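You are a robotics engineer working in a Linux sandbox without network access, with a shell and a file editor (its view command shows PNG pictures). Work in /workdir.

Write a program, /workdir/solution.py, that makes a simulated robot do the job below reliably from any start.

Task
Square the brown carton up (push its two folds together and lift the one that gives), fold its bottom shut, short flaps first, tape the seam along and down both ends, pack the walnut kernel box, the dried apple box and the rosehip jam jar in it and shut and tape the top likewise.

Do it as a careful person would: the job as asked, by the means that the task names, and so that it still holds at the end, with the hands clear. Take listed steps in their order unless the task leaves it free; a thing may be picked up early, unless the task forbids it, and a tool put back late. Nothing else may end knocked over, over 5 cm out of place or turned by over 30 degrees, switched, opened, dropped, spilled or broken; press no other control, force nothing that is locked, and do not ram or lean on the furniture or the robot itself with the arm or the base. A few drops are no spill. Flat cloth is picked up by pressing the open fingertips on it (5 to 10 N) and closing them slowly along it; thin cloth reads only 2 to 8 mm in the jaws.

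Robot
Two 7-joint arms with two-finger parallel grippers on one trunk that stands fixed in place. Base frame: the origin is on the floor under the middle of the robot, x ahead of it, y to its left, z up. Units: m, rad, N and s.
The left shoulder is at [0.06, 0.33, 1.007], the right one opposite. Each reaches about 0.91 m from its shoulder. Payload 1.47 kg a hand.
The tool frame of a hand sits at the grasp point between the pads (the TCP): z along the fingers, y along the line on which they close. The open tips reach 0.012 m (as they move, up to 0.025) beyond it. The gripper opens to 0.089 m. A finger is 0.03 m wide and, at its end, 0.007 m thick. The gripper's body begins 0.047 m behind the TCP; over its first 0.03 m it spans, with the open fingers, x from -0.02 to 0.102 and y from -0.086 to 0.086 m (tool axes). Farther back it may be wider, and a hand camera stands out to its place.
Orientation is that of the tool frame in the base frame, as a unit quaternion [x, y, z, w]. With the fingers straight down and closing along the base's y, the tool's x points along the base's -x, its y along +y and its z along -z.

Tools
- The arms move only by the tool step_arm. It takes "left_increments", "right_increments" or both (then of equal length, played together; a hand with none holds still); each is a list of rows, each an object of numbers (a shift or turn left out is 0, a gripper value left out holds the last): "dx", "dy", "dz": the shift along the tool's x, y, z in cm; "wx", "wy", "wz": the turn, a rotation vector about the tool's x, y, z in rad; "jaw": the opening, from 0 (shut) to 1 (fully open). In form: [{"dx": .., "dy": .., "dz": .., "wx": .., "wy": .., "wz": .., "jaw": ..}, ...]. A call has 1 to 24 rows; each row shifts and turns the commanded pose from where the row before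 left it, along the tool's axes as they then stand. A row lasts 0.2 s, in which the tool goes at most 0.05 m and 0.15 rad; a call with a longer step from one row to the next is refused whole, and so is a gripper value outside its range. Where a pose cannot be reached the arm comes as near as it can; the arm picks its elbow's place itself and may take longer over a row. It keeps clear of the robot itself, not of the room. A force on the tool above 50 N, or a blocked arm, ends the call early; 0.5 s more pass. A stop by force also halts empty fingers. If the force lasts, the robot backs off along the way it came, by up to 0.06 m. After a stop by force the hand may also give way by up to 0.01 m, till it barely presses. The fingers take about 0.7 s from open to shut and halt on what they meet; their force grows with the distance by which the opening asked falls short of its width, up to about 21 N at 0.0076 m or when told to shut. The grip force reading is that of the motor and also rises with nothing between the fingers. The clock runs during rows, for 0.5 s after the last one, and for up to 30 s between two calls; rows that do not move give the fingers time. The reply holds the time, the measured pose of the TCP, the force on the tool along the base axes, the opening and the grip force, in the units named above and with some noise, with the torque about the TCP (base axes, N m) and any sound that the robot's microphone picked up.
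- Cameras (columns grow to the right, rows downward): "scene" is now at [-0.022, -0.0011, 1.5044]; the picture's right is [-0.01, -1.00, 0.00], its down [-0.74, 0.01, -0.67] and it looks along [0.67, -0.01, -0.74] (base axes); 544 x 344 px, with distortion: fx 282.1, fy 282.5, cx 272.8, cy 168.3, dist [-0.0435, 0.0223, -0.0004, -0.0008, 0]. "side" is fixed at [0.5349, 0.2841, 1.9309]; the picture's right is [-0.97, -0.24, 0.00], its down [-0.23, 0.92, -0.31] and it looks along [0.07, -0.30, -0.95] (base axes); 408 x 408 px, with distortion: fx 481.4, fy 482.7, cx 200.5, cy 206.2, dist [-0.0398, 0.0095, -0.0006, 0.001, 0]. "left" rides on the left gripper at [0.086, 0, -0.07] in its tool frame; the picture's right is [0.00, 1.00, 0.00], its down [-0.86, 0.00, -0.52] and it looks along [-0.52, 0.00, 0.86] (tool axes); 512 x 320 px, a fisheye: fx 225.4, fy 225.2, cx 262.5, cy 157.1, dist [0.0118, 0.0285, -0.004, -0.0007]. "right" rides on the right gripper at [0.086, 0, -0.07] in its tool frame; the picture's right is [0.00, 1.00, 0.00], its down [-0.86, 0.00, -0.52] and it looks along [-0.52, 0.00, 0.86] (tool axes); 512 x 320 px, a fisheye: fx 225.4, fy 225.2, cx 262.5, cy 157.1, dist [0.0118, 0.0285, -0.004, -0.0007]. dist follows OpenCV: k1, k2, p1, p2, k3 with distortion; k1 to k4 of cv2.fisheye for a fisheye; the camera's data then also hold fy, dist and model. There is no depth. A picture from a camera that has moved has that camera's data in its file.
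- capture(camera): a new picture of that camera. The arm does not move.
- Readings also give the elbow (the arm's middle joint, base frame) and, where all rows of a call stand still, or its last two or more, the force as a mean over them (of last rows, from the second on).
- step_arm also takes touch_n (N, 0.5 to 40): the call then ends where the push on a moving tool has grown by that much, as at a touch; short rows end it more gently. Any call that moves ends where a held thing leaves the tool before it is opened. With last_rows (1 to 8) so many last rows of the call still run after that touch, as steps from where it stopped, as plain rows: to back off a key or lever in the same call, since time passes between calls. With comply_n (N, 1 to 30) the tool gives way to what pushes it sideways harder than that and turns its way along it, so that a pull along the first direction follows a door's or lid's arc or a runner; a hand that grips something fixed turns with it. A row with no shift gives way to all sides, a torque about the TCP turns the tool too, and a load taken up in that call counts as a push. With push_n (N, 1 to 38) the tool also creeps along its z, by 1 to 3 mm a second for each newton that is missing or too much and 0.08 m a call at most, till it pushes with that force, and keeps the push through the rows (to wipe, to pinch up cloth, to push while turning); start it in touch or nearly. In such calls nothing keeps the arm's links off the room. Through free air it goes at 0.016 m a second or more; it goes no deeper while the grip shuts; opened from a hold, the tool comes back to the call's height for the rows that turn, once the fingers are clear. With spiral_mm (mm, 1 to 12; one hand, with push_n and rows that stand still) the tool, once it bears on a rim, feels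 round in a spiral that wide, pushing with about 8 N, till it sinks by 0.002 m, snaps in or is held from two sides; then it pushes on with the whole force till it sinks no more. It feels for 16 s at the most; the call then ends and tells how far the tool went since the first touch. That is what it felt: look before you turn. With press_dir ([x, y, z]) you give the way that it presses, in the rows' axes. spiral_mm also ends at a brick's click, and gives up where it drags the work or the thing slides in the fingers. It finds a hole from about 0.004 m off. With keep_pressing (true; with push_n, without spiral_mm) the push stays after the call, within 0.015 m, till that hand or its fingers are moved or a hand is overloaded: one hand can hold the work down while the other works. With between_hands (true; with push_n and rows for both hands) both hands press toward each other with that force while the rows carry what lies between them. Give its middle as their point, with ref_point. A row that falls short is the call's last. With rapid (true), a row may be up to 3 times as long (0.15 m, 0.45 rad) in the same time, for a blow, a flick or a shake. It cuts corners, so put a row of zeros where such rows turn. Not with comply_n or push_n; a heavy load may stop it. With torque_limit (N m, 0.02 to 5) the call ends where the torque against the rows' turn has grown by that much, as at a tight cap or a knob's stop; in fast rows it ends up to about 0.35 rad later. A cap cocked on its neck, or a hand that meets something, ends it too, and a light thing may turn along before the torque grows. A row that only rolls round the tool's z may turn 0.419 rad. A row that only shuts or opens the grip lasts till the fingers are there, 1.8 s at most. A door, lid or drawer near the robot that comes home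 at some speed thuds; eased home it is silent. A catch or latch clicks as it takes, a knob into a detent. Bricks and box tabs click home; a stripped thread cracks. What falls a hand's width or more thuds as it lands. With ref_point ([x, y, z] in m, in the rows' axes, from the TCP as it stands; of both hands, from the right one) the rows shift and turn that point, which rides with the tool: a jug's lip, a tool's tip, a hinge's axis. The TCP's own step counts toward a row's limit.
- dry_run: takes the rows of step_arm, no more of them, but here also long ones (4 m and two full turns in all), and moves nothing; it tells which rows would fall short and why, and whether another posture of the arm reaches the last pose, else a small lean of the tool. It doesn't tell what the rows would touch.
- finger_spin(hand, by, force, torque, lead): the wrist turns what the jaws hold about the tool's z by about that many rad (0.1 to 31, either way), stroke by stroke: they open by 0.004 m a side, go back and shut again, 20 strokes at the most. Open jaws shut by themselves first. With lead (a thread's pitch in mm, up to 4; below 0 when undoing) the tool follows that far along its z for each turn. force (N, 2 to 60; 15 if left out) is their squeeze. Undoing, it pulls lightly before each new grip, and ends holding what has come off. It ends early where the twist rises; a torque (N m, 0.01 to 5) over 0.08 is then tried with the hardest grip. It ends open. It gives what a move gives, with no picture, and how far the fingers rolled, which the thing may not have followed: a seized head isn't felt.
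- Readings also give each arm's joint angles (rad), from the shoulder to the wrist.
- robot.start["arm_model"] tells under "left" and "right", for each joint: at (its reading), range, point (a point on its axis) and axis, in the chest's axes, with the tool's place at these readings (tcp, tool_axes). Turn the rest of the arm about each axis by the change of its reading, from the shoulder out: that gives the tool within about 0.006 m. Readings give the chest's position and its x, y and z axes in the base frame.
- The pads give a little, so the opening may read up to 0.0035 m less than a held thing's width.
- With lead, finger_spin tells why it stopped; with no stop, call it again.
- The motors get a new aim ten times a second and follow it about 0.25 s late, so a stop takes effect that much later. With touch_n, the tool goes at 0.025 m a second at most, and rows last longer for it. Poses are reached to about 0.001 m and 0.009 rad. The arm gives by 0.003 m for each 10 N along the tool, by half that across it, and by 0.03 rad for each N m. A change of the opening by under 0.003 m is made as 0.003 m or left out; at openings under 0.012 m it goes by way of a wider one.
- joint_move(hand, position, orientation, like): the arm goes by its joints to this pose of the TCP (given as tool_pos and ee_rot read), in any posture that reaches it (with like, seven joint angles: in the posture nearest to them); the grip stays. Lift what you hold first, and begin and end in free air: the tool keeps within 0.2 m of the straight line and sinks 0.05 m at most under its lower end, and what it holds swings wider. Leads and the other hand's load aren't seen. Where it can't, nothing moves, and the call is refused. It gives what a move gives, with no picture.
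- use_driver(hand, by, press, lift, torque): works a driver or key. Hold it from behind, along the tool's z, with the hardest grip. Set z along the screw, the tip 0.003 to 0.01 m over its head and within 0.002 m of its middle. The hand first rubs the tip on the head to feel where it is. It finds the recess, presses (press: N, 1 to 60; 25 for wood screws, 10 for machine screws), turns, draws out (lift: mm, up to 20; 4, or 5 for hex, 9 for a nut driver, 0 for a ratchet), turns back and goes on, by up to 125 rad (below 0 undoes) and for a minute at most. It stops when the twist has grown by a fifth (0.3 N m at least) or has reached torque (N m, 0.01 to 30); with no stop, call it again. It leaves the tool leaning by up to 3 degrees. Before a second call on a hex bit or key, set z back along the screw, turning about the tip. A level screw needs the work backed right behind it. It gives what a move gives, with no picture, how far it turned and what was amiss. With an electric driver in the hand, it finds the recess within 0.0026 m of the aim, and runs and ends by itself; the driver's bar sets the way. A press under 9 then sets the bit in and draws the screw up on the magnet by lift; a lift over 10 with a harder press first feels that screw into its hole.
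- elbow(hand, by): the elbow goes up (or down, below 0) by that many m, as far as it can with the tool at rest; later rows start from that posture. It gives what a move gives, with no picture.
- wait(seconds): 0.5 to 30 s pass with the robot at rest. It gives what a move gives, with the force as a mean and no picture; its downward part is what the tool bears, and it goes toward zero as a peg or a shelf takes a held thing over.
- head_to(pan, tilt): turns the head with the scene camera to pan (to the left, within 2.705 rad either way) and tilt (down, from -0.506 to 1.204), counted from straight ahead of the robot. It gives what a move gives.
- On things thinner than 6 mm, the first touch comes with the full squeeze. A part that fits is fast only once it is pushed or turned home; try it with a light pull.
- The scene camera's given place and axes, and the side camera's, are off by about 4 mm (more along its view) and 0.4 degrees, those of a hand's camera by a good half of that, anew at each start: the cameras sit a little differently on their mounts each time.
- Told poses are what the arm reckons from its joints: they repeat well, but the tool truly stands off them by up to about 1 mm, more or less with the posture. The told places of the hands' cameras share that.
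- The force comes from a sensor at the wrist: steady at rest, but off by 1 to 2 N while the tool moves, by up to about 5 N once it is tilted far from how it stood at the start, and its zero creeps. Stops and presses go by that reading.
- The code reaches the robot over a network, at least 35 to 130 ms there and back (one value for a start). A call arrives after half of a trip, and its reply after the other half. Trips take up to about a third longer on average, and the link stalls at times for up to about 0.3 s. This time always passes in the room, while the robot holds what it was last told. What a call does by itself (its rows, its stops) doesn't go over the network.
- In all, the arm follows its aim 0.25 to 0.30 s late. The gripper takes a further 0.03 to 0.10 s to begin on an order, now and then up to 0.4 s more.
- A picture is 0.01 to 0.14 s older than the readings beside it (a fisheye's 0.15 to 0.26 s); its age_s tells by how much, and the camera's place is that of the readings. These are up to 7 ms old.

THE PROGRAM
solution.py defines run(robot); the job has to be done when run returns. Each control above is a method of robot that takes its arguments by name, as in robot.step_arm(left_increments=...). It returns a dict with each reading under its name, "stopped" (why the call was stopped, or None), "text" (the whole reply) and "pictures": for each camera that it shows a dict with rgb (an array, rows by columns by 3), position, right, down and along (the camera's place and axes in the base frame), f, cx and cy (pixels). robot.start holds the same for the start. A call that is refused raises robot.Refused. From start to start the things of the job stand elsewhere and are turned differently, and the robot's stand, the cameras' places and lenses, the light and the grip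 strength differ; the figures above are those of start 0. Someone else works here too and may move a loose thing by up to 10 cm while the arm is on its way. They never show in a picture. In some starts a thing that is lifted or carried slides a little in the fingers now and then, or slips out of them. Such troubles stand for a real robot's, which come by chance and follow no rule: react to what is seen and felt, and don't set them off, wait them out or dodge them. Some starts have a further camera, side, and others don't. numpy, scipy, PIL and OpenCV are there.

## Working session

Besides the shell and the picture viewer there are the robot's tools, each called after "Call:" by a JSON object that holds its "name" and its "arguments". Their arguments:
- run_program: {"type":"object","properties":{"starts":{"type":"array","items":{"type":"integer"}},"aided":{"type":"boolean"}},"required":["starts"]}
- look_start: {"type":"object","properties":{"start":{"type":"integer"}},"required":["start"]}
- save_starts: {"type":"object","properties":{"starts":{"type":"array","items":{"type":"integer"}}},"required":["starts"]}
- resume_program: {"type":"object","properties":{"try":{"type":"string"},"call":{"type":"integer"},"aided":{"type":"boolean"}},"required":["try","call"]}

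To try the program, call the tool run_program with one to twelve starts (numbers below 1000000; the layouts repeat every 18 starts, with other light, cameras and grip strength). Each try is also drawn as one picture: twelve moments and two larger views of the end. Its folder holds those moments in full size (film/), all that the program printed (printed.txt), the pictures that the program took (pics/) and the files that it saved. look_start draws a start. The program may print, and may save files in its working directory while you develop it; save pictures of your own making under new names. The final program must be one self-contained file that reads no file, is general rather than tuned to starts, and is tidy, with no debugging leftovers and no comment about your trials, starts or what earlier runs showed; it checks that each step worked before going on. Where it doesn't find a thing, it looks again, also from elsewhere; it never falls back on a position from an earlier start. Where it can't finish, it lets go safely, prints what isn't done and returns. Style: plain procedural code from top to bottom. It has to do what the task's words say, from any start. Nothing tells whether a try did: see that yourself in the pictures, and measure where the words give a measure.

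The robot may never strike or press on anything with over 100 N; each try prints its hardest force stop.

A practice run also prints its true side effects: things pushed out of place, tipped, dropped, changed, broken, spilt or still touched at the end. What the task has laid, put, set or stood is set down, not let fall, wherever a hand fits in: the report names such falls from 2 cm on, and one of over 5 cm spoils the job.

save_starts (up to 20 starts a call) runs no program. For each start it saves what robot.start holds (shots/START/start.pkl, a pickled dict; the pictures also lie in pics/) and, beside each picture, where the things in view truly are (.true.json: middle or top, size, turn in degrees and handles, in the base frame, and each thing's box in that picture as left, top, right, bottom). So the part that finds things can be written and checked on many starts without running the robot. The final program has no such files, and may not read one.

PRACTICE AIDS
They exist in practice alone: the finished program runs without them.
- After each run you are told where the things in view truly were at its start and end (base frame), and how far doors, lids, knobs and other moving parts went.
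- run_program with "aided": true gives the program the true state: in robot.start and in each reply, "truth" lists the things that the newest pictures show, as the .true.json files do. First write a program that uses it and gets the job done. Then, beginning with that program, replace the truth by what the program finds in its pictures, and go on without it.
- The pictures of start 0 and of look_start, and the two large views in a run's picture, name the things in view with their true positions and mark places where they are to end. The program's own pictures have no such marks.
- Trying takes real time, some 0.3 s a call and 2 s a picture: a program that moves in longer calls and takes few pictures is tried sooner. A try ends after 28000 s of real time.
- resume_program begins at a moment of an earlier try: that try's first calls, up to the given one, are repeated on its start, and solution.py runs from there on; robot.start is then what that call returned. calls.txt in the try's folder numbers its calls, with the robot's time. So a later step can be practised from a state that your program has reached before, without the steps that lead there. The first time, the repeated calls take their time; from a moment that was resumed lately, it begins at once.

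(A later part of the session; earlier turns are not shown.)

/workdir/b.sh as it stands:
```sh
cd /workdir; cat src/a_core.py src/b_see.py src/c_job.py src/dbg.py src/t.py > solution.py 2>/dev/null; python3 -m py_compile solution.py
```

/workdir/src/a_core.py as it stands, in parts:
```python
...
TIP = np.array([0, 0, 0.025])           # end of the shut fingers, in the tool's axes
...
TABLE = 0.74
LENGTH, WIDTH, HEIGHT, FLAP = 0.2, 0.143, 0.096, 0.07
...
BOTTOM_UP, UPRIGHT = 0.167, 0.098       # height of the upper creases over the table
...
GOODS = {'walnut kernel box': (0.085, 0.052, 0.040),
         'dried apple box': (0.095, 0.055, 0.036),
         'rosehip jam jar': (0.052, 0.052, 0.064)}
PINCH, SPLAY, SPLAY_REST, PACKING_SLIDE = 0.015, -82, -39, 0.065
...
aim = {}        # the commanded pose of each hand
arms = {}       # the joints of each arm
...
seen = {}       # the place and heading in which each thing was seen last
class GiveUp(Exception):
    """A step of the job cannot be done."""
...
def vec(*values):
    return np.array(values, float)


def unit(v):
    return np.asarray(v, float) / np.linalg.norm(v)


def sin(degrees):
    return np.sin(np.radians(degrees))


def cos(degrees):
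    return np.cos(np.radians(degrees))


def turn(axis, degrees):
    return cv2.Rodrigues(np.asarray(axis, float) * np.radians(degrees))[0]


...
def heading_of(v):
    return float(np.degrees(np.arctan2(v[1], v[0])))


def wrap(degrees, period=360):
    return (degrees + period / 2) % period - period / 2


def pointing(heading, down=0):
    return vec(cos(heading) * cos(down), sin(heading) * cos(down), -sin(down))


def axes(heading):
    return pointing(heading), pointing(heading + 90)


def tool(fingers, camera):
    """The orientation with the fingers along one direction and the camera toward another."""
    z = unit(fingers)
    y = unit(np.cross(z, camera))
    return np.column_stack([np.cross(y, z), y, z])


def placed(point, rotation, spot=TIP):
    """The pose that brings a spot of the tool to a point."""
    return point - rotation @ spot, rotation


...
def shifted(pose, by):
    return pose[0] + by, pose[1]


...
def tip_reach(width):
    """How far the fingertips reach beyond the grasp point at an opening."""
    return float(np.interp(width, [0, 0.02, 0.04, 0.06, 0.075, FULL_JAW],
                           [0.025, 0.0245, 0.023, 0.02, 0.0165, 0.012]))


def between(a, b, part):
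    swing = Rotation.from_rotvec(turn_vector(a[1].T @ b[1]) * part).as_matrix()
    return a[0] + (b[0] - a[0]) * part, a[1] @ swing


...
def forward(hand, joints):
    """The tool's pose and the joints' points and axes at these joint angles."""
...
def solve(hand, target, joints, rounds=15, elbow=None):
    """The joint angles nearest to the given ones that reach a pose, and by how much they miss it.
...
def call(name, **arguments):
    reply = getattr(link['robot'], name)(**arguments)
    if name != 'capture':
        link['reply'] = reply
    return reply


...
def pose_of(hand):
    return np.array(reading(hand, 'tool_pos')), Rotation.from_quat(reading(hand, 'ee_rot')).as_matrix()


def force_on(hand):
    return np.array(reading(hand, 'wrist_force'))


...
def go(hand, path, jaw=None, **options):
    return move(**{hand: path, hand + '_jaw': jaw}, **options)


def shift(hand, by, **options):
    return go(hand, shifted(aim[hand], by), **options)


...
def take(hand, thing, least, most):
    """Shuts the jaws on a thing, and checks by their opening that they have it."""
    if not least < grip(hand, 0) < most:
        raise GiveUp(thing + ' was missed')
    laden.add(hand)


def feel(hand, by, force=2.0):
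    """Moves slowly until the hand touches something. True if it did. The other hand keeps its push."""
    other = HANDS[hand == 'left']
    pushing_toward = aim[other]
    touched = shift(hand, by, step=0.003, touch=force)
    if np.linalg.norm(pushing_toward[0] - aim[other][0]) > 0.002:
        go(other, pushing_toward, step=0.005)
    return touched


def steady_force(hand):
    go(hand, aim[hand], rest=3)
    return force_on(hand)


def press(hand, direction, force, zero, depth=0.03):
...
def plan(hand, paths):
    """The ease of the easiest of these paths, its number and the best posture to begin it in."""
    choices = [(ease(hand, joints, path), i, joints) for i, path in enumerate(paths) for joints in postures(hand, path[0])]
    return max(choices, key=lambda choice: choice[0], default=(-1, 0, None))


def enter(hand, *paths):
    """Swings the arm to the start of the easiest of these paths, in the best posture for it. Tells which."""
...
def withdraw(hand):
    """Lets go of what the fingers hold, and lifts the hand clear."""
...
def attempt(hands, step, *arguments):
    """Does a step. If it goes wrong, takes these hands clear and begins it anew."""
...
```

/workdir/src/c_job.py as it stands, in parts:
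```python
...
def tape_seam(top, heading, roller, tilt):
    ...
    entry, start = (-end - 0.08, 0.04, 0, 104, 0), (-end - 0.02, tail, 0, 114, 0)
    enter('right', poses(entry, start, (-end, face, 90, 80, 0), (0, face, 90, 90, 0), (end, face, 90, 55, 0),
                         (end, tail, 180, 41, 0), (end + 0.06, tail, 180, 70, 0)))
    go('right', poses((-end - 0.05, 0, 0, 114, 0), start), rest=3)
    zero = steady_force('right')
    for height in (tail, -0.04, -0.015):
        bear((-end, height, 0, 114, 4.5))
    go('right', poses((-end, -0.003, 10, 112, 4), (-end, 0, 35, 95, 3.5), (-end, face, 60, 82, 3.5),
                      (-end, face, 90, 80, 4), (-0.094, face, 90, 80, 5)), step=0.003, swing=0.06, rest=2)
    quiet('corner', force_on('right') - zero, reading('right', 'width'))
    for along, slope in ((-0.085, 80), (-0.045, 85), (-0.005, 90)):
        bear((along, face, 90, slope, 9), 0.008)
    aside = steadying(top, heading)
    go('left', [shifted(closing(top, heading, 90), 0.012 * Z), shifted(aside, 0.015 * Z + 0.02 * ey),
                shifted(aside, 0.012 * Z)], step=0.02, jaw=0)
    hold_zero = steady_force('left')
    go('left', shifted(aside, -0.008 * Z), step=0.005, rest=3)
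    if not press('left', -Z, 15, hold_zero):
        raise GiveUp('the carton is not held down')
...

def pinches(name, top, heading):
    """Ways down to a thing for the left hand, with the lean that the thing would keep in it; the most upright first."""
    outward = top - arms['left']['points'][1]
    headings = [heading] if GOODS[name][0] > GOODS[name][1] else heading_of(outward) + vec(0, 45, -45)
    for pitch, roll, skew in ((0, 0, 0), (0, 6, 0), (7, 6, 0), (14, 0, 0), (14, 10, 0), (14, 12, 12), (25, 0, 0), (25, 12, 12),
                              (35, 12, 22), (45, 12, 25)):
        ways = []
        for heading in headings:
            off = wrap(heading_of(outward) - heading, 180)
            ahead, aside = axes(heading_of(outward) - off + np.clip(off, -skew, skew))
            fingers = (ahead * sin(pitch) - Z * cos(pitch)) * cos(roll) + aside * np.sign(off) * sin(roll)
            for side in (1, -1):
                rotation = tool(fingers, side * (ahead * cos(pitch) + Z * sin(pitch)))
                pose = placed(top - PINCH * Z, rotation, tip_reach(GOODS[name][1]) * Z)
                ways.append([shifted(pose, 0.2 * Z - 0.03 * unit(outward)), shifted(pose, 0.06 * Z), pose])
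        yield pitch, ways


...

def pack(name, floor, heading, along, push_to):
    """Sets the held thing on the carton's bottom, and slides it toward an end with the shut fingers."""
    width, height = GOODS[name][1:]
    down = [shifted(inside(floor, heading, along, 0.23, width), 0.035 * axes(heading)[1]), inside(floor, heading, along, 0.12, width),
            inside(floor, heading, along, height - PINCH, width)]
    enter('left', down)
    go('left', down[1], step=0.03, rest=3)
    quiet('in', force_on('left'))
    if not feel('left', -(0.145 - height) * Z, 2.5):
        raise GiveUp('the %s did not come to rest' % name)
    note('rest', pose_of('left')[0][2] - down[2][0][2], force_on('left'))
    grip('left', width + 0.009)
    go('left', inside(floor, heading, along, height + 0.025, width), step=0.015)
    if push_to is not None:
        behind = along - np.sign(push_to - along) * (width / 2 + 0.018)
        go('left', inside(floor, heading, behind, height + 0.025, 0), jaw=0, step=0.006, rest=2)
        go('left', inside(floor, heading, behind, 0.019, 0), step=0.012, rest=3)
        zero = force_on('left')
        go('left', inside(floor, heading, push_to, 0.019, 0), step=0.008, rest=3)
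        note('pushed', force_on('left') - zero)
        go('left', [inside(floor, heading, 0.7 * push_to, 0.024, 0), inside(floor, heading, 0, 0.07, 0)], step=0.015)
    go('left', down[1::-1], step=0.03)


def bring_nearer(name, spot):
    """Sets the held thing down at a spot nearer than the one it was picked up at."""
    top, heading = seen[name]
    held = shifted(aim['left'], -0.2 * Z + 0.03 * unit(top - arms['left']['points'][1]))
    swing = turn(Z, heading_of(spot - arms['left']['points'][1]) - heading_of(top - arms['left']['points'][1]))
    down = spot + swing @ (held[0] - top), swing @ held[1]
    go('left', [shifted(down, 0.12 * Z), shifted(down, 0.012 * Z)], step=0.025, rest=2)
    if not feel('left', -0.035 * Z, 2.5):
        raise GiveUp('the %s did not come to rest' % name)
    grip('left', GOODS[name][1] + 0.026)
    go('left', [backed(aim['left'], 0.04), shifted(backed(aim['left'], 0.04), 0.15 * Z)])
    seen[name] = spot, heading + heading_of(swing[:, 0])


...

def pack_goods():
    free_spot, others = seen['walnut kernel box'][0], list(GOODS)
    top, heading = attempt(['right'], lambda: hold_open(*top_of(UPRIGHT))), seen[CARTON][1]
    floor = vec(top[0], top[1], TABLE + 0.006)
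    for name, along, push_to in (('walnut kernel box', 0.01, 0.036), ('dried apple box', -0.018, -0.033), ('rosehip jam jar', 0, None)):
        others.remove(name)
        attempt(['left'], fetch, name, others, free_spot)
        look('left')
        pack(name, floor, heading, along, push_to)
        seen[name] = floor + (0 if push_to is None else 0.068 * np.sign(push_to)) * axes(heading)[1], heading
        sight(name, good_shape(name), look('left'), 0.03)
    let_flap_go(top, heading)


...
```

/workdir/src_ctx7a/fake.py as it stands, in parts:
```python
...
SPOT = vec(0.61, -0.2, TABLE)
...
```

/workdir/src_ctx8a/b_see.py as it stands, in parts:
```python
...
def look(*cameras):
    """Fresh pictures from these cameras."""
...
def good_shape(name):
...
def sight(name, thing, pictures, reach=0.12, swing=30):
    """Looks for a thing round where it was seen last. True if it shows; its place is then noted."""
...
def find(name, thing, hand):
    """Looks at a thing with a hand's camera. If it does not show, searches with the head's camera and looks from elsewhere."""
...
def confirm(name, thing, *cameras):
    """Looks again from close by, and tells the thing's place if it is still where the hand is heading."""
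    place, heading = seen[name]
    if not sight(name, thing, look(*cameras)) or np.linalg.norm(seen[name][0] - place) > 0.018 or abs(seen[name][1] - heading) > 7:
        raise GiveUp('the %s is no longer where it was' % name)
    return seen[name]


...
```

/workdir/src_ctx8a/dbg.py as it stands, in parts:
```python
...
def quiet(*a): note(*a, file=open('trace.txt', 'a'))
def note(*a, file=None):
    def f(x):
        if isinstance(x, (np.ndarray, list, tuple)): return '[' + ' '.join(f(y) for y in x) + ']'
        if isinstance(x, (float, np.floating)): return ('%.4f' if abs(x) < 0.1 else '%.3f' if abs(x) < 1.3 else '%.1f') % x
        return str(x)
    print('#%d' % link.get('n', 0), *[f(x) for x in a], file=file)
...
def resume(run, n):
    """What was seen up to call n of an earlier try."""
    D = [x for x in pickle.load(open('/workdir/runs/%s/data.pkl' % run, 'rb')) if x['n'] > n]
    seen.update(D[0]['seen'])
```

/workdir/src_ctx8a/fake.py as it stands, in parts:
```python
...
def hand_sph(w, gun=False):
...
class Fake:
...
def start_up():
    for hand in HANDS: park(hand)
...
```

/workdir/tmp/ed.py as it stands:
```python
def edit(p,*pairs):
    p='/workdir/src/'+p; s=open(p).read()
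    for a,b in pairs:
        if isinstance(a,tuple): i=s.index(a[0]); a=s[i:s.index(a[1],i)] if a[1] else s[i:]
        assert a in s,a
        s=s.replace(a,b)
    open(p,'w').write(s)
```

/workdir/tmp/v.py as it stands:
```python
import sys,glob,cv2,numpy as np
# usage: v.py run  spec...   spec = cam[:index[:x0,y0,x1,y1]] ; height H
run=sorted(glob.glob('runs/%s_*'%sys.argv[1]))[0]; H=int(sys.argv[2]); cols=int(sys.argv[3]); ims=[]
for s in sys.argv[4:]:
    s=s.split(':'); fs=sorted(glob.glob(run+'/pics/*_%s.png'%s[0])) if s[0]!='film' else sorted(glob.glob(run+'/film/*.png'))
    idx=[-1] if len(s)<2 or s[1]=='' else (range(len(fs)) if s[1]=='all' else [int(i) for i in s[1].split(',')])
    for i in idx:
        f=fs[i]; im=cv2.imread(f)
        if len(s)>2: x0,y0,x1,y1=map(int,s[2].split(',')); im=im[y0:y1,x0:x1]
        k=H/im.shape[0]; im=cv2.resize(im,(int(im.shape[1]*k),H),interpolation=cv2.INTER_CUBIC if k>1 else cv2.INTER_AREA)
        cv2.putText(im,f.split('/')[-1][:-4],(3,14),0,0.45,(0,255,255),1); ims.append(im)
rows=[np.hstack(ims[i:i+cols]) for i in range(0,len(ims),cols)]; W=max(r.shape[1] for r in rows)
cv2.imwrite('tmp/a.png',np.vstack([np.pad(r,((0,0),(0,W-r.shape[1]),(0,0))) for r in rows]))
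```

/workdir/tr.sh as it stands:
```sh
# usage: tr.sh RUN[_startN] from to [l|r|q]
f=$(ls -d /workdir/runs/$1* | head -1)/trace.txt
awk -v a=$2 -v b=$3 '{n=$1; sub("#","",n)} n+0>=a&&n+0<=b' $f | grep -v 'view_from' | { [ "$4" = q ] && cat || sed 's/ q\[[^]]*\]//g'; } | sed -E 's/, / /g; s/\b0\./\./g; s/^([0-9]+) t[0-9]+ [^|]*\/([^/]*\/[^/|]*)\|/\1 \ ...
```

View /workdir/tmp/a.png

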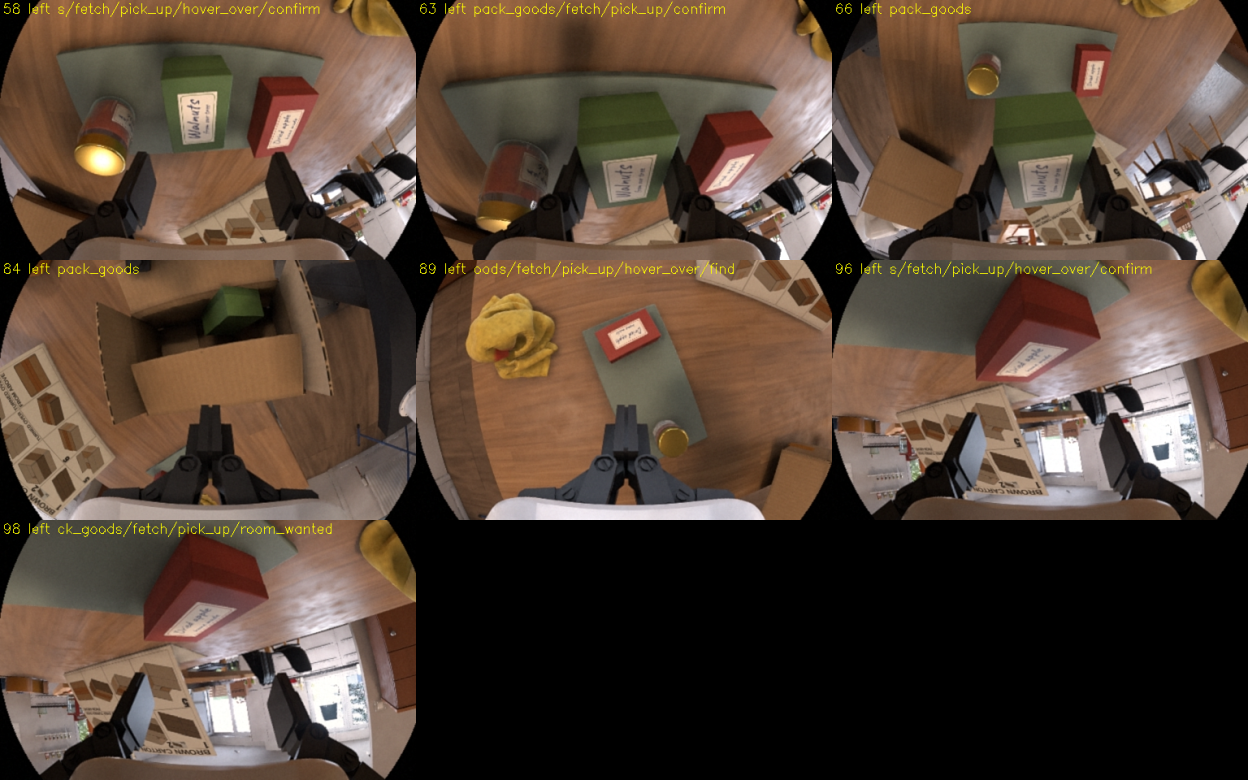

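```bash
cd /workdir; sh tr.sh 064 9 30 | cut -c1-150 | head -12; grep -E "^(1[0-9]) " runs/064_start43/trace.txt | cut -d'|' -f3 | cut -c1-60; echo; grep -E "^2(2[5-9]|3[0-9]) " runs/063_start44/trace.txt | cut -d'|' -f3 | cut -c1-60; echo; grep -h -A8 "hold_open" runs/05[4-9]_start8/trace.txt | cut -d'|' -f1,3 | cut -c1-130 | tail -14;  python3 tmp/v.py 064 300 3 film:0,1,2
```

```text
9 <lambda>:1432/hold_open:1285 | [.49 -.113 1.008] F[.1 -.1 .4] w0.0698 | [.531 -.3 .852] F[-.6 -2.4 12.5] w0.0035
10 <lambda>:1432/hold_open:1285 | [.49 -.113 1.008] F[.0 .2 .7] w0.0698 | [.53 -.302 .845] F[.1 -2.8 12.2] w0.0035
16 look:1489/look:509 | [.748 .183 1.0] F[.4 -.3 .6] w0.0698 | [.53 -.302 .844] F[.0 -2.3 11.1] w0.0035
#17 see pack_goods/fetch/pick_up/hover_over/find walnut kernel box (.819 .164 -78) q1.38 moved 9 err -2 3 -.1 
18 pick_up:1371/hover_over:1332 | [.764 .19 .995] F[.1 .2 .3] w0.0698 | [.53 -.302 .845] F[-.1 -2.3 11.4] w0.0035
19 pick_up:1371/hover_over:1332 | [.776 .188 .996] F[.4 .0 .3] w0.0698 | [.53 -.302 .845] F[-.1 -2.2 11.2] w0.0035
20 pick_up:1371/hover_over:1332 | [.786 .175 1.003] F[.2 -.1 .2] w0.0698 | [.53 -.302 .845] F[-.1 -2.1 10.9] w0.0035
21 pick_up:1371/hover_over:1334 | [.814 .169 .854] F[.0 .0 .2] w0.0780 | [.53 -.302 .845] F[-.7 -2.3 11.5] w0.0035
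22 look:1489/look:509 | [.814 .169 .854] F[.2 .1 .4] w0.0780 | [.53 -.302 .845] F[-.3 -2.2 11.2] w0.0035
24 attempt:430/withdraw:416 | [.802 .179 .902] F[.4 .2 .3] w0.0780 | [.53 -.302 .845] F[-.4 -2.1 11.1] w0.0035
25 attempt:430/withdraw:417 | [.765 .184 1.039] F[.5 .0 .3] w0.0780 | [.53 -.302 .845] F[-.3 -2.1 11.0] w0.0035
29 look:1489/look:509 | [.719 .189 .999] F[.2 .1 .5] w0.0780 | [.53 -.302 .845] F[-.5 -2.0 11.1] w0.0035
 [0.53, -0.302, 0.845] F[0.1, -2.8, 12.2] w0.0035 q[-1.8, 1.
 [0.53, -0.302, 0.845] F[-0.1, -2.6, 11.5] w0.0035 q[-1.8, 1
 [0.53, -0.302, 0.845] F[0.3, -2.4, 11.4] w0.0035 q[-1.8, 1.
 [0.53, -0.302, 0.845] F[0.2, -2.7, 11.3] w0.0035 q[-1.8, 1.
 [0.53, -0.302, 0.845] F[0.2, -2.4, 11.3] w0.0035 q[-1.8, 1.
 [0.53, -0.302, 0.845] F[0.0, -2.5, 11.4] w0.0035 q[-1.8, 1.
 [0.53, -0.302, 0.844] F[0.0, -2.3, 11.1] w0.0035 q[-1.8, 1.
 [0.53, -0.302, 0.845] F[-0.1, -2.3, 11.4] w0.0035 q[-1.8, 1
 [0.53, -0.302, 0.845] F[-0.1, -2.2, 11.2] w0.0035 q[-1.8, 1

 [0.523, -0.302, 0.852] F[-0.3, -4.2, 13.0] w0.0036 q[-1.8, 
 [0.522, -0.303, 0.845] F[0.0, -4.1, 12.3] w0.0036 q[-1.9, 1
 [0.522, -0.303, 0.844] F[0.1, -4.0, 11.8] w0.0036 q[-1.9, 1
 [0.522, -0.303, 0.844] F[-0.1, -4.0, 11.8] w0.0036 q[-1.9, 
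 [0.522, -0.303, 0.844] F[0.0, -3.9, 11.6] w0.0036 q[-1.9, 1
 [0.522, -0.302, 0.844] F[0.2, -3.5, 11.5] w0.0036 q[-1.9, 1
 [0.522, -0.303, 0.844] F[0.0, -3.2, 10.7] w0.0036 q[-1.9, 1
 [0.522, -0.303, 0.844] F[0.1, -3.8, 11.0] w0.0036 q[-1.9, 1
 [0.522, -0.302, 0.844] F[0.3, -3.3, 10.9] w0.0036 q[-1.9, 1
 [0.521, -0.303, 0.844] F[-0.2, -3.0, 10.6] w0.0036 q[-1.9, 
 [0.521, -0.303, 0.844] F[-0.1, -3.1, 10.6] w0.0036 q[-1.9, 
 [0.521, -0.303, 0.844] F[-0.1, -3.0, 10.5] w0.0036 q[-1.9, 
 [0.521, -0.303, 0.844] F[-0.5, -3.3, 10.7] w0.0036 q[-1.9, 
 [0.521, -0.303, 0.844] F[-0.5, -3.2, 10.6] w0.0036 q[-1.9, 

5 t324 hold_open:873 | [0.603, -0.289, 0.944] F[-0.8, 0.0, 0.0] w0.0400 q[-0.4, 0.3, 0.6, 1.8, -0.2, 1.1, 0.9]
6 t326 hold_open:874 | [0.603, -0.289, 0.9] F[-0.7, 0.2, 0.1] w0.0400 q[-0.4, 0.4, 0.6, 1.8, -0.2, 1.0, 0.9]
7 t328 hold_open:875/take:301 | [0.603, -0.289, 0.9] F[-0.9, -0.1, 0.1] w0.0036 q[-0.4, 0.4, 0.6, 1.8, -0.2, 1.0, 0.9]
8 t330 hold_open:876 | [0.558, -0.249, 0.901] F[-0.4, -0.1, 0.1] w0.0036 q[-0.4, 0.2, 0.6, 2.0, -0.2, 0.9, 1.0]
9 t336 hold_open:877 | [0.521, -0.294, 0.851] F[-2.0, -1.5, 17.2] w0.0036 q[-0.9, 0.3, 0.5, 2.5, 1.8, 1.1, -1.3]
10 t337 hold_open:877 | [0.52, -0.296, 0.844] F[-1.2, -1.9, 16.1] w0.0040 q[-0.9, 0.4, 0.5, 2.5, 1.7, 1.2, -1.4]
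12 t339 pick_up:923 | [0.52, -0.296, 0.844] F[-1.2, -1.5, 15.7] w0.0040 q[-0.9, 0.4, 0.5, 2.5, 1.7, 1.2, -1.4]
13 t340 pick_up:923 | [0.52, -0.295, 0.844] F[-1.3, -1.6, 16.0] w0.0040 q[-0.9, 0.4, 0.5, 2.5, 1.7, 1.2, -1.4]
14 t342 pick_up:923 | [0.52, -0.295, 0.844] F[-1.2, -1.4, 15.8] w0.0040 q[-0.9, 0.4, 0.5, 2.5, 1.7, 1.2, -1.4]
15 t344 pick_up:923 | [0.52, -0.295, 0.844] F[-1.5, -1.5, 16.0] w0.0040 q[-0.9, 0.4, 0.5, 2.5, 1.7, 1.2, -1.4]
16 t345 pick_up:923 | [0.52, -0.295, 0.844] F[-1.0, -1.6, 15.9] w0.0040 q[-0.9, 0.4, 0.5, 2.5, 1.7, 1.2, -1.4]
17 t347 pick_up:925 | [0.52, -0.296, 0.844] F[-1.2, -1.5, 15.8] w0.0040 q[-0.9, 0.4, 0.5, 2.5, 1.7, 1.2, -1.4]
18 t349 pick_up:926 | [0.52, -0.296, 0.844] F[-1.5, -1.5, 16.1] w0.0040 q[-0.9, 0.4, 0.5, 2.5, 1.7, 1.2, -1.4]
19 t351 pick_up:927/take:301 | [0.52, -0.296, 0.844] F[-1.2, -1.5, 15.7] w0.0040 q[-0.9, 0.4, 0.5, 2.5, 1.7, 1.2, -1.4]
```

View /workdir/tmp/a.png

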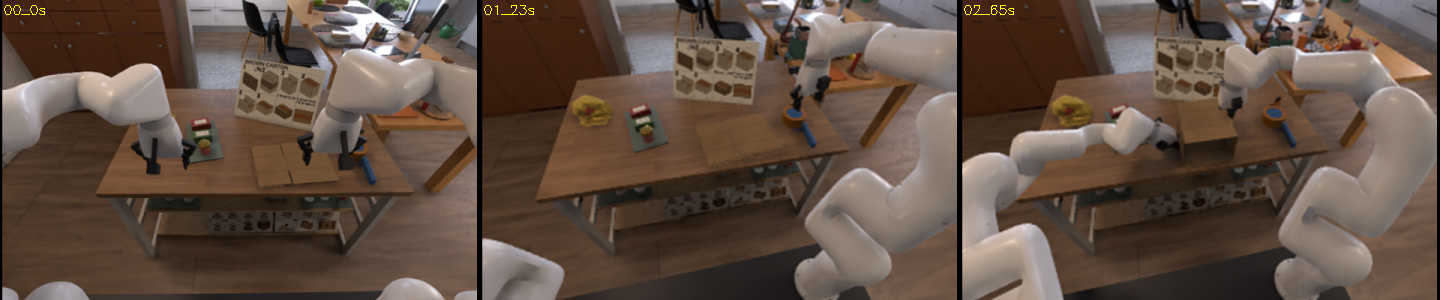

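```bash
cd /workdir; sh tr.sh 064 38 46 r | cut -c1-100; echo; grep -h -E "^[23][0-9] " runs/05[4-9]_start8/trace.txt | cut -d'|' -f1,3 | sed 's/q\[.*//' | head -16 | cut -c1-100; sh tr.sh 064 99 101 q | cut -d'|' -f1,2;  sh tr.sh 064 119 121 l; sh tr.sh 064 138 140 l
```

```text
#38 see pack_goods/fetch/pick_up/room_wanted dried apple box (.905 .182 -73) q1.17 moved 9 err -2 -3
#38 gap dried apple box .0672
#38 see pack_goods/fetch/pick_up/room_wanted rosehip jam jar (.727 .143 0) q0.77 moved 12 err 1 2 -.
#38 gap rosehip jam jar .0107
39 pick_up:1374/drag:1359 | [.53 -.302 .844] F[-.6 -2.0 11.0] w0.0035
40 pick_up:1374/drag:1360 | [.53 -.302 .844] F[-.3 .0 -.6] w0.0035
41 pick_up:1374/drag:1360 | [.53 -.301 .839] F[-.1 -.2 -1.0] w0.0035
42 pick_up:1374/drag:1363 | [.53 -.301 .839] F[-.2 .2 -.9] w0.0035
43 pick_up:1374/drag:1365 | [.53 -.301 .839] F[.0 .1 -.9] w0.0035
44 pick_up:1375/withdraw:416 | [.53 -.301 .839] F[-.1 .1 -.7] w0.0035
45 pick_up:1375/withdraw:417 | [.53 -.301 .839] F[.0 .1 -.8] w0.0035

21 t322 hold_open:868 | [0.669, -0.269, 1.018] F[-0.4, 0.1, -0.4] w0.0000 
22 t323 hold_open:868 | [0.602, -0.289, 1.02] F[-0.4, 0.1, 0.0] w0.0000 
23 t324 hold_open:869 | [0.603, -0.288, 0.944] F[-0.6, 0.0, 0.2] w0.0400 
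24 t326 hold_open:870 | [0.603, -0.289, 0.9] F[-0.6, 0.2, 0.1] w0.0400 
25 t328 hold_open:871/take:301 | [0.603, -0.289, 0.9] F[-0.8, -0.1, 0.0] w0.0036 
26 t330 hold_open:874 | [0.603, -0.289, 0.9] F[-4.2, -0.5, 8.0] w0.0036 
27 t332 hold_open:877 | [0.592, -0.303, 0.896] F[-3.5, -1.4, 11.5] w0.0036 
29 t334 hold_open:877 | [0.58, -0.318, 0.884] F[-3.4, -1.1, 15.4] w0.0036 
31 t337 hold_open:877 | [0.572, -0.328, 0.866] F[-1.7, -1.3, 15.8] w0.0036 
33 t340 hold_open:877 | [0.567, -0.334, 0.844] F[0.5, -3.2, 13.9] w0.0036 
35 t342 pick_up:919 | [0.567, -0.334, 0.844] F[0.6, -2.7, 13.7] w0.0036 
36 t343 pick_up:919 | [0.567, -0.333, 0.844] F[0.4, -2.9, 13.8] w0.0036 
37 t344 pick_up:919 | [0.567, -0.333, 0.844] F[0.7, -2.8, 13.7] w0.0036 
38 t346 pick_up:919 | [0.567, -0.333, 0.844] F[0.7, -2.8, 13.8] w0.0036 
39 t347 pick_up:919 | [0.567, -0.333, 0.844] F[0.7, -2.8, 13.6] w0.0036 
20 t354 pick_up:928 | [0.52, -0.296, 0.844] F[-1.3, -1.5, 15.7] w0.0040 
99 fetch:1425/pick_up:1377 | [.894 .189 .845] F[.1 .2 .2] w0.0807 q[-.1 1.2 .5 .9 -.1 .3 2.4] 
100 fetch:1425/pick_up:1378 | [.895 .189 .799] F[-.1 -.2 1.5] w0.0807 q[-.1 1.3 .5 .9 -.1 .3 2.3] 
101 fetch:1425/pick_up:1378 | [.895 .189 .799] F[-.5 -.4 .9] w0.0807 q[-.1 1.3 .5 .9 -.1 .3 2.3] 
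119 fetch:1425/pick_up:1377 | [.894 .189 .844] F[-.3 .1 .4] w0.0807 
120 fetch:1425/pick_up:1378 | [.896 .189 .8] F[-.3 .3 1.2] w0.0807 
121 attempt:430/withdraw:416 | [.864 .207 .834] F[-.2 .2 .6] w0.0807 
138 fetch:1425/pick_up:1377 | [.894 .189 .845] F[.0 .3 .4] w0.0807 
139 fetch:1425/pick_up:1378 | [.896 .189 .8] F[-.4 -.1 1.5] w0.0807 
140 attempt:430/withdraw:416 | [.864 .208 .834] F[-.2 .2 .7] w0.0807 
```

```bash
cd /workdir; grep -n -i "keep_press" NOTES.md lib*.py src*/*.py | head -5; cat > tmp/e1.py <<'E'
exec(open('tmp/ed.py').read())
edit('a_core.py',
(("def feel(hand","def steady_force"),'''def feel(hand, by, force=2.0):
    """Moves slowly until the hand touches something. True if it did."""
    return shift(hand, by, step=0.003, touch=force)


def hold_down(hand, force):
    """Has the hand push downward with a force, and keep pushing while the other hand works."""
    position, rotation = pose_of(hand)
    reply = call('step_arm', **{hand + '_increments': [{'dz': 0}] * 8}, push_n=force, keep_pressing=True,
                 press_dir=(-rotation[2]).tolist())
    note(reply['text'][:400])
    aim[hand] = shifted(aim[hand], (pose_of(hand)[0] - position)[2] * Z)


'''))
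edit('c_job.py',
("""swing=0.06, rest=2)
    return slid""","""swing=0.06, rest=2)
    hold_down('right', 14)
    return slid"""),
(("def pinches(name","def pack(name"),'''def pinches(name, place, heading):
    """Ways down to one of the goods for the left hand, as nearly upright as the arm reaches it; none if it is too far off."""
    outward = place - arms['left']['points'][1]
    headings = [heading] if GOODS[name][0] > GOODS[name][1] else heading_of(outward) + vec(0, 45, -45)
    for pitch, roll in ((0, 0), (0, 6), (7, 6), (14, 0), (14, 10)):
        ways = []
        for heading in headings:
            off = wrap(heading_of(outward) - heading, 180)
            ahead, aside = axes(heading_of(outward) - off)
            fingers = (ahead * sin(pitch) - Z * cos(pitch)) * cos(roll) + aside * np.sign(off) * sin(roll)
            for side in (1, -1):
                rotation = tool(fingers, side * (ahead * cos(pitch) + Z * sin(pitch)))
                pose = placed(place + (GOODS[name][2] - PINCH) * Z, rotation, tip_reach(GOODS[name][1]) * Z)
                ways.append([shifted(pose, 0.2 * Z - 0.03 * unit(outward)), shifted(pose, 0.06 * Z), pose])
        if plan('left', ways)[0] > 0.2:
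            quiet('pinch', name, pitch, roll)
            return ways
    return []


def room_wanted(name, others):
    """The shift that would leave room for a finger between a box and the other goods."""
    place, heading = seen[name]
    ahead, aside = axes(heading)
    pictures = look('left') if others else []
    for other in others:
        sight(other, good_shape(other), pictures)
        points = seen[other][0] + good_shape(other)['lines'].mean(1) @ turn(Z, seen[other][1]).T - place
        beside = min(points[np.abs(points @ ahead) < 0.03] @ aside, key=abs, default=1)
        gap = abs(beside) - GOODS[name][1] / 2
        quiet('gap', other, gap)
        if gap < 0.028:
            return -np.sign(beside) * (0.043 - gap) * aside
    return 0 * aside


def drag(name, by):
    """Draws one of the goods along by pressing the shut fingertips on its top."""
    place = seen[name][0]
    outward = heading_of(place - arms['left']['points'][1])
    for lean in (15, 30, 45):
        touch = placed(place + GOODS[name][2] * Z - 0.008 * unit(by), tool(pointing(outward, 90 - lean), Z), TIP - 0.015 * X)
        way = [shifted(touch, 0.2 * Z - 0.04 * pointing(outward)), shifted(touch, 0.05 * Z), touch, shifted(touch, by)]
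        if plan('left', [way])[0] > 0.2:
            break
    enter('left', way)
    go('left', way[1], jaw=0)
    go('left', shifted(touch, confirm(name, good_shape(name), 'left')[0] - place + 0.012 * Z), step=0.015)
    if not feel('left', -0.026 * Z, 3):
        raise GiveUp('the top of the %s was not felt' % name)
    note('drag', lean, by, force_on('left'))
    go('left', [shifted(aim['left'], -0.003 * Z), shifted(aim['left'], by - 0.003 * Z)], step=0.006, rest=2)
    note('dragged', force_on('left'))
    seen[name] = seen[name][0] + by, seen[name][1]
    withdraw('left')


def pick_up(name, others, free_spot):
    """Lifts one of the goods by its top. If it is too far off or too close to another, draws it clear first."""
    for _ in range(3):
        place, heading = find(name, good_shape(name), 'left')
        ways = pinches(name, place, heading)
        by = room_wanted(name, others) if ways else free_spot - place
        if not by.any():
            break
        drag(name, by)
    else:
        raise GiveUp('the %s cannot be got at' % name)
    way = ways[enter('left', *ways)]
    go('left', way[1], jaw=GOODS[name][1] + 0.025)
    now, new_heading = confirm(name, good_shape(name), 'left')
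    swing = turn(Z, new_heading - heading)
    way = [(now + swing @ (position - place), swing @ rotation) for position, rotation in way]
    go('left', way[1], step=0.015)
    if feel('left', way[2][0] - way[1][0]):
        raise GiveUp('the fingers met something on their way round the ' + name)
    take('left', 'the ' + name, GOODS[name][1] - 0.007, GOODS[name][1] + 0.005)
    confirm(name, good_shape(name), 'left')
    go('left', way[1::-1], step=0.025)


'''),
(("def bring_nearer","def pack_goods"),""),
("attempt(['left'], fetch,","attempt(['left'], pick_up,"))
E
python3 tmp/e1.py; cat > src/t.py <<'E'
@guarded
def run(robot):
    resume('063_start43', 217)
    pack_goods()
E
sh b.sh
```

```text
(no output)
```

Call:
{"name": "resume_program", "arguments": {"try": "063_start43", "call": 217, "aided": true}}

```text
start 43: the program ran to its end; ended at 538 s after 69 calls; force stops 1, the hardest at 50 N; side effects: parcel is still touched; parcel back top is still touched; parcel nuts is still touched; picture: runs/065_start43/film.png
truly, at the start (base frame, m): brown carton middle [0.662, -0.178, 0.742], turned -85.0 degrees; walnut kernel box middle [0.816, 0.161, 0.769], turned 102.0 degrees; brown carton inside top [0.62, -0.181, 0.813], turned -85.0 degrees; dried apple box middle [0.909, 0.181, 0.767], turned 108.0 degrees; rosehip jam jar middle [0.726, 0.142, 0.781], turned 112.0 degrees; brown carton front bottom flap middle [0.579, -0.185, 0.742], turned to 0.0 degrees (shut 90.0, open 0.0); brown carton left bottom flap middle [0.58, -0.155, 0.748], turned to 0.0 degrees (shut 90.0, open 0.0); brown carton back bottom flap middle [0.591, -0.324, 0.751], turned to 0.0 degrees (shut 90.0, open 0.0); brown carton left wall middle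 [0.66, -0.148, 0.748], turned to 2.0 degrees (shut 90.0, open 0.0); brown carton back wall middle [0.675, -0.317, 0.751], turned to 178.0 degrees (shut 90.0, open 0.0)
truly, at the end (base frame, m): brown carton middle [0.564, -0.164, 0.891], turned -39.0 degrees; walnut kernel box middle [0.566, -0.168, 0.914], turned -129.0 degrees; brown carton inside top [0.582, -0.141, 0.813], turned -39.0 degrees; dried apple box middle [0.909, 0.181, 0.767], turned 108.0 degrees; rosehip jam jar middle [0.727, 0.142, 0.781], turned 112.0 degrees; brown carton back top flap middle [0.501, -0.249, 0.766], turned to 4.8 degrees (shut 90.0, open 0.0); brown carton front top flap middle [0.511, -0.228, 0.904], turned to 0.5 degrees (shut 90.0, open 0.0); brown carton front bottom flap middle [0.59, -0.131, 0.848], turned to 89.7 degrees (shut 90.0, open 0.0); brown carton right top flap middle [0.588, -0.3, 0.833], turned to -0.0 degrees (shut 90.0, open 0.0); brown carton left bottom flap middle [0.534, -0.099, 0.814], turned to 89.6 degrees (shut 90.0, open 0.0); brown carton back wall middle [0.553, -0.185, 0.749], turned to 92.1 degrees (shut 90.0, open 0.0); brown carton right bottom flap middle [0.637, -0.182, 0.812], turned to 89.6 degrees (shut 90.0, open 0.0); brown carton right wall middle [0.637, -0.239, 0.82], turned to 87.9 degrees (shut 90.0, open 0.0); brown carton left wall middle [0.479, -0.11, 0.82], turned to 87.9 degrees (shut 90.0, open 0.0); brown carton back bottom flap middle [0.587, -0.143, 0.777], turned to 89.3 degrees (shut 90.0, open 0.0); brown carton left top flap middle [0.429, -0.172, 0.833], turned to 0.0 degrees (shut 90.0, open 0.0)
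truly, parts that move: brown carton front bottom flap turns from 90 (shut) to 0 (open) degrees: 0 at the start, 0 to 90.1 on the way, 89.7 at the end; brown carton left bottom flap turns from 90 (shut) to 0 (open) degrees: 0 at the start, 0 to 89.8 on the way, 89.6 at the end; brown carton back bottom flap turns from 90 (shut) to 0 (open) degrees: 0 at the start, 0 to 90.1 on the way, 89.3 at the end; brown carton left wall turns from 90 (shut) to 0 (open) degrees: 2 at the start, 2 to 87.9 on the way, 87.9 at the end; brown carton back wall turns from 90 (shut) to 0 (open) degrees: 178 at the start, 92.1 to 178 on the way, 92.1 at the end; brown carton left top flap turns from 90 (shut) to 0 (open) degrees: 0 at the start, 0 to 0 on the way, 0 at the end; brown carton right top flap turns from 90 (shut) to 0 (open) degrees: -0 at the start, -0 to -0 on the way, -0 at the end; brown carton back top flap turns from 90 (shut) to 0 (open) degrees: 1.1 at the start, -2.4 to 4.9 on the way, 4.8 at the end
#11 time_s: 442.7
left_tool_pos: [0.4903, -0.1131, 1.0082]
left_ee_rot: [0.672, -0.219, 0.672, 0.219]
left_wrist_force: [0.3, -0.3, 0.7]
left_mean force: [0.3, -0.03, 0.67]
left_wrist_torque: [0.06, 0.1, 0.01]
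left_width: 0.0698
left_grip_force: 0.1
left_joint angles: [0.829, 0.539, 0.117, 2.272, 0.314, -1.269, -0.161]
left_elbow: [0.187, 0.1818, 1.2319]
right_tool_pos: [0.5297, -0.3007, 0.7907]
right
Trying again, because the top of the walnut kernel box was not felt.
#29 see pack_goods/pick_up/find walnut kernel box (0.784 0.176 -75) q1.26 moved 37 err -2 4 -0.4 
#37 drag 15 [0.0334 0.0087 -0.0000] [0.0000 0.200 0.800]
#38 dragged [-2.3 0.400 4.5]
#66 !! pack_goods:1426/pack:1400 step_arm F [-2.0 6.0 37.0] [-1.000 0.0000 -0.0000]
#67 rest 0.132 [-1.7 4.8 6.3]
#69 !! pack_goods:1426/pack:1406 step_arm stops so far: 1, the hardest at 50 N stopped in row 7 (left hand): the force on the tool passed its limit at 50 N (the readings are from after the stop); the commanded pose is now the measured one F [-3.0 6.0 18.0] [2.0 -4.0 -2.0]
#69 GIVEUP the arms were stopped: stopped in row 7 (left hand): the force on the tool passed its limit at 50 N (the readings are from after the stop); the commanded pose is now the measured one
```

```bash
cd /workdir; sh tr.sh 065 8 13 r | cut -c1-140; grep -n -B1 -A3 "^#11" runs/065_start43/printed.txt | head; sh tr.sh 065 14 40 l | cut -c1-140; sed -n '228p' runs/065_start43/calls.txt; grep -n "def hold_down" -A9 src/a_core.py
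```

```text
8 <lambda>:1420/hold_open:1288 | [.566 -.253 .9] F[.1 .5 -.4] w0.0035
9 <lambda>:1420/hold_open:1289 | [.53 -.3 .846] F[.0 .4 -.7] w0.0035
10 <lambda>:1420/hold_open:1289 | [.53 -.301 .839] F[-.1 .5 -.5] w0.0035
11 hold_open:1291/hold_down:321 | [.53 -.301 .791] F[-.1 .1 -.4] w0.0035
1:#11 time_s: 442.7
2-left_tool_pos: [0.4903, -0.1131, 1.0082]
3-left_ee_rot: [0.672, -0.219, 0.672, 0.219]
4-left_wrist_force: [0.3, -0.3, 0.7]
17 look:1477/look:513 | [.748 .184 .999] F[.3 .0 .3] w0.0698 
#18 see pack_goods/pick_up/find walnut kernel box (.819 .164 -78) q1.42 moved 9 err -2 4 -.1 
19 pick_up:1378/drag:1358 | [.787 .167 1.018] F[.2 .3 .4] w0.0698 
20 pick_up:1378/drag:1359 | [.825 .159 .868] F[.7 -.2 .4] w0.0000 
21 look:1477/look:513 | [.826 .159 .868] F[.3 -.2 .5] w0.0000 
#22 see pack_goods/pick_up/drag/confirm walnut kernel box (.819 .164 -77) q1.25 moved 0 err -2 3 .6 
23 pick_up:1378/drag:1360 | [.825 .159 .831] F[.0 -.1 .7] w0.0000 
24 pick_up:1378/drag:1361 | [.826 .159 .804] F[.9 .5 1.3] w0.0000 
25 attempt:434/withdraw:420 | [.801 .165 .848] F[.4 -.3 .5] w0.0000 
26 attempt:434/withdraw:421 | [.8 .164 1.041] F[.0 -.1 1.1] w0.0000 
28 look:1477/look:513 | [.755 .178 .998] F[.5 -.3 .6] w0.0000 
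#29 pinch walnut kernel box 7 6
30 look:1477/look:513 | [.755 .178 .999] F[.3 .0 .3] w0.0000 
#31 see pack_goods/pick_up/room_wanted dried apple box (.912 .183 -73) q1.38 moved 9 err -1 4 -.8 
#31 gap dried apple box .0707
#31 see pack_goods/pick_up/room_wanted rosehip jam jar (.731 .145 0) q1.15 moved 14 err 5 3 -.0 
#31 gap rosehip jam jar .0085
32 pick_up:1378/drag:1358 | [.745 .181 1.016] F[-.2 .0 .0] w0.0000 
33 pick_up:1378/drag:1359 | [.784 .172 .868] F[-.1 .2 .3] w0.0000 
34 look:1477/look:513 | [.784 .172 .867] F[.3 -.1 .5] w0.0000 
#35 see pack_goods/pick_up/drag/confirm walnut kernel box (.783 .176 -75) q1.38 moved 1 err -2 3 .3 
36 pick_up:1378/drag:1360 | [.783 .173 .829] F[-.1 -.1 .5] w0.0000 
37 pick_up:1378/drag:1361 | [.784 .172 .816] F[.0 .2 .8] w0.0000 
38 pick_up:1378/drag:1364 | [.817 .181 .816] F[-2.3 .4 4.5] w0.0000 
39 drag:1367/withdraw:420 | [.805 .184 .862] F[.1 .3 .9] w0.0000 
40 drag:1367/withdraw:421 | [.766 .191 1.041] F[.3 .2 .6] w0.0000 
228 442.7 s step_arm
318:def hold_down(hand, force):
319-    """Has the hand push downward with a force, and keep pushing while the other hand works."""
320-    position, rotation = pose_of(hand)
321-    reply = call('step_arm', **{hand + '_increments': [{'dz': 0}] * 8}, push_n=force, keep_pressing=True,
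322-                 press_dir=(-rotation[2]).tolist())
323-    note(reply['text'][:400])
324-    aim[hand] = shifted(aim[hand], (pose_of(hand)[0] - position)[2] * Z)
325-
326-
327-def steady_force(hand):
```

```bash
cd /workdir; cat > tmp/f6.py <<'E'
exec(open('src/fake.py').read())
R=Fake(8); start_up()
top=SPOT+UPRIGHT*Z; heading=54; ex,ey=axes(heading)
def clear(pose,w=0.0035):
    s=hand_sph(w); p=pose[0]+s[:,:3]@pose[1].T
    return np.min(np.hypot(np.maximum(0,0.512-p[:,0]),np.maximum(0,p[:,2]-TABLE))-s[:,3])
def sp(top,angle,along,skew=0):
    outward = ex * sin(angle) + Z * cos(angle)
    return top - WIDTH / 2 * ex + 0.062 * outward + along * ey, tool(-outward*cos(skew)+ey*sin(skew), -ey)
for slide in (0.065,):
 for along,skew in ((-0.058,0),(-0.03,0),(-0.058,-20),(-0.03,-20),(-0.03,20),(0,0)):
  for a in (-82,-100,-110,-120):
    slid=top+slide*ey; pinch=sp(top,0,along,skew)
    path=[shifted(pinch,.12*Z),pinch]+[sp(slid,x,along,skew) for x in np.linspace(0,a,5)]
    sc,i,q=plan('right',[path])
    qq=q
    for last,t in zip(path,path[1:]):
        for k in np.linspace(0,1,6): qq,m=solve('right',between(last,t,k),qq)
    P=forward('right',qq)[1]
    print(along,skew,a,'ease %.2f'%sc,'table %.3f'%clear(path[-1]),np.round(qq,1),'wrist',np.round(P[5],2),'el',np.round(P[3],2))
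print(arms['right']['limits'].T)
E
python3 tmp/f6.py
```

```text
-0.058 0 -82 ease 0.26 table 0.067 [-1.9  1.6  1.2  2.5 -0.2  0.2 -0.2] wrist [ 0.32 -0.46  0.89] el [ 0.03 -0.62  0.98]
-0.058 0 -100 ease 0.21 table 0.028 [-0.9  0.8  0.4  2.3  1.5  1.5 -1.5] wrist [ 0.37 -0.51  0.86] el [ 0.22 -0.51  1.18]
-0.058 0 -110 ease 0.21 table 0.007 [-0.9  1.   0.4  2.2  1.5  1.6 -1.5] wrist [ 0.37 -0.51  0.8 ] el [ 0.24 -0.54  1.13]
-0.058 0 -120 ease 0.21 table -0.013 [-0.9  1.2  0.4  2.   1.4  1.7 -1.6] wrist [ 0.38 -0.5   0.75] el [ 0.25 -0.55  1.07]
-0.03 0 -82 ease 0.20 table 0.076 [-0.8  0.4  0.4  2.5  1.7  1.2 -1.3] wrist [ 0.35 -0.47  0.95] el [ 0.18 -0.43  1.26]
-0.03 0 -100 ease 0.19 table 0.041 [-0.9  0.8  0.4  2.4  1.6  1.5 -1.5] wrist [ 0.35 -0.49  0.86] el [ 0.22 -0.5   1.19]
-0.03 0 -110 ease 0.20 table 0.023 [-0.9  1.   0.4  2.2  1.5  1.6 -1.6] wrist [ 0.35 -0.49  0.8 ] el [ 0.24 -0.53  1.13]
-0.03 0 -120 ease 0.21 table 0.006 [-0.9  1.2  0.4  2.1  1.4  1.7 -1.6] wrist [ 0.36 -0.49  0.75] el [ 0.25 -0.55  1.08]
-0.058 -20 -82 ease 0.23 table 0.072 [-1.2  1.1  0.6  2.5 -1.1 -1.   1. ] wrist [ 0.29 -0.41  0.81] el [ 0.2  -0.57  1.11]
-0.058 -20 -100 ease 0.27 table 0.036 [-1.1  1.4  0.6  2.3 -1.4 -1.2  1.1] wrist [ 0.31 -0.4   0.72] el [ 0.21 -0.59  1.  ]
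-0.058 -20 -110 ease 0.34 table 0.018 [-1.1  1.6  0.6  2.1 -1.5 -1.3  1.2] wrist [ 0.33 -0.38  0.68] el [ 0.22 -0.57  0.95]
-0.058 -20 -120 ease 0.26 table -0.005 [-1.   1.8  0.6  1.9 -1.6 -1.4  1.3] wrist [ 0.35 -0.36  0.63] el [ 0.23 -0.55  0.9 ]
-0.03 -20 -82 ease 0.24 table 0.080 [-1.6  0.8  1.2  2.7  2.1  0.7 -1.8] wrist [ 0.32 -0.43  0.95] el [ 0.1  -0.55  1.2 ]
-0.03 -20 -100 ease 0.32 table 0.051 [-1.2  1.5  0.6  2.4 -1.4 -1.1  1. ] wrist [ 0.28 -0.38  0.73] el [ 0.18 -0.6   0.98]
-0.03 -20 -110 ease 0.32 table 0.024 [-1.1  1.7  0.6  2.2 -1.5 -1.3  1.1] wrist [ 0.3  -0.36  0.68] el [ 0.21 -0.58  0.94]
-0.03 -20 -120 ease 0.27 table -0.003 [-1.1  1.8  0.6  2.  -1.7 -1.4  1.2] wrist [ 0.32 -0.34  0.64] el [ 0.22 -0.55  0.89]
-0.03 20 -82 ease 0.49 table 0.067 [-1.4  0.9  1.   2.3  0.8  0.9 -0.9] wrist [ 0.4  -0.5   0.94] el [ 0.14 -0.57  1.17]
-0.03 20 -100 ease 0.49 table 0.028 [-1.4  1.2  0.9  2.2  0.8  1.1 -1.1] wrist [ 0.4  -0.52  0.85] el [ 0.14 -0.61  1.08]
-0.03 20 -110 ease 0.48 table 0.003 [-1.4  1.4  0.9  2.   0.7  1.2 -1.2] wrist [ 0.4  -0.52  0.8 ] el [ 0.15 -0.61  1.03]
-0.03 20 -120 ease 0.44 table -0.013 [-1.4  1.6  0.9  1.9  0.7  1.3 -1.2] wrist [ 0.41 -0.51  0.75] el [ 0.16 -0.61  0.97]
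0 0 -82 ease 0.19 table 0.087 [-0.9  0.3  0.4  2.6  1.7  1.3 -1.4] wrist [ 0.33 -0.45  0.95] el [ 0.17 -0.42  1.27]
0 0 -100 ease 0.20 table 0.054 [-0.9  0.7  0.4  2.4  1.6  1.5 -1.6] wrist [ 0.33 -0.48  0.86] el [ 0.22 -0.5   1.19]
0 0 -110 ease 0.21 table 0.030 [-0.9  1.   0.4  2.3  1.5  1.6 -1.7] wrist [ 0.33 -0.48  0.8 ] el [ 0.24 -0.53  1.14]
0 0 -120 ease 0.22 table 0.008 [-0.9  1.2  0.4  2.2  1.4  1.7 -1.7] wrist [ 0.34 -0.47  0.75] el [ 0.25 -0.55  1.08]
[[-3.054 -2.025 -3.054 -0.052 -3.054 -1.658 -3.054]
 [ 3.054  2.059  3.054  3.159  3.054  3.107  3.054]]
```

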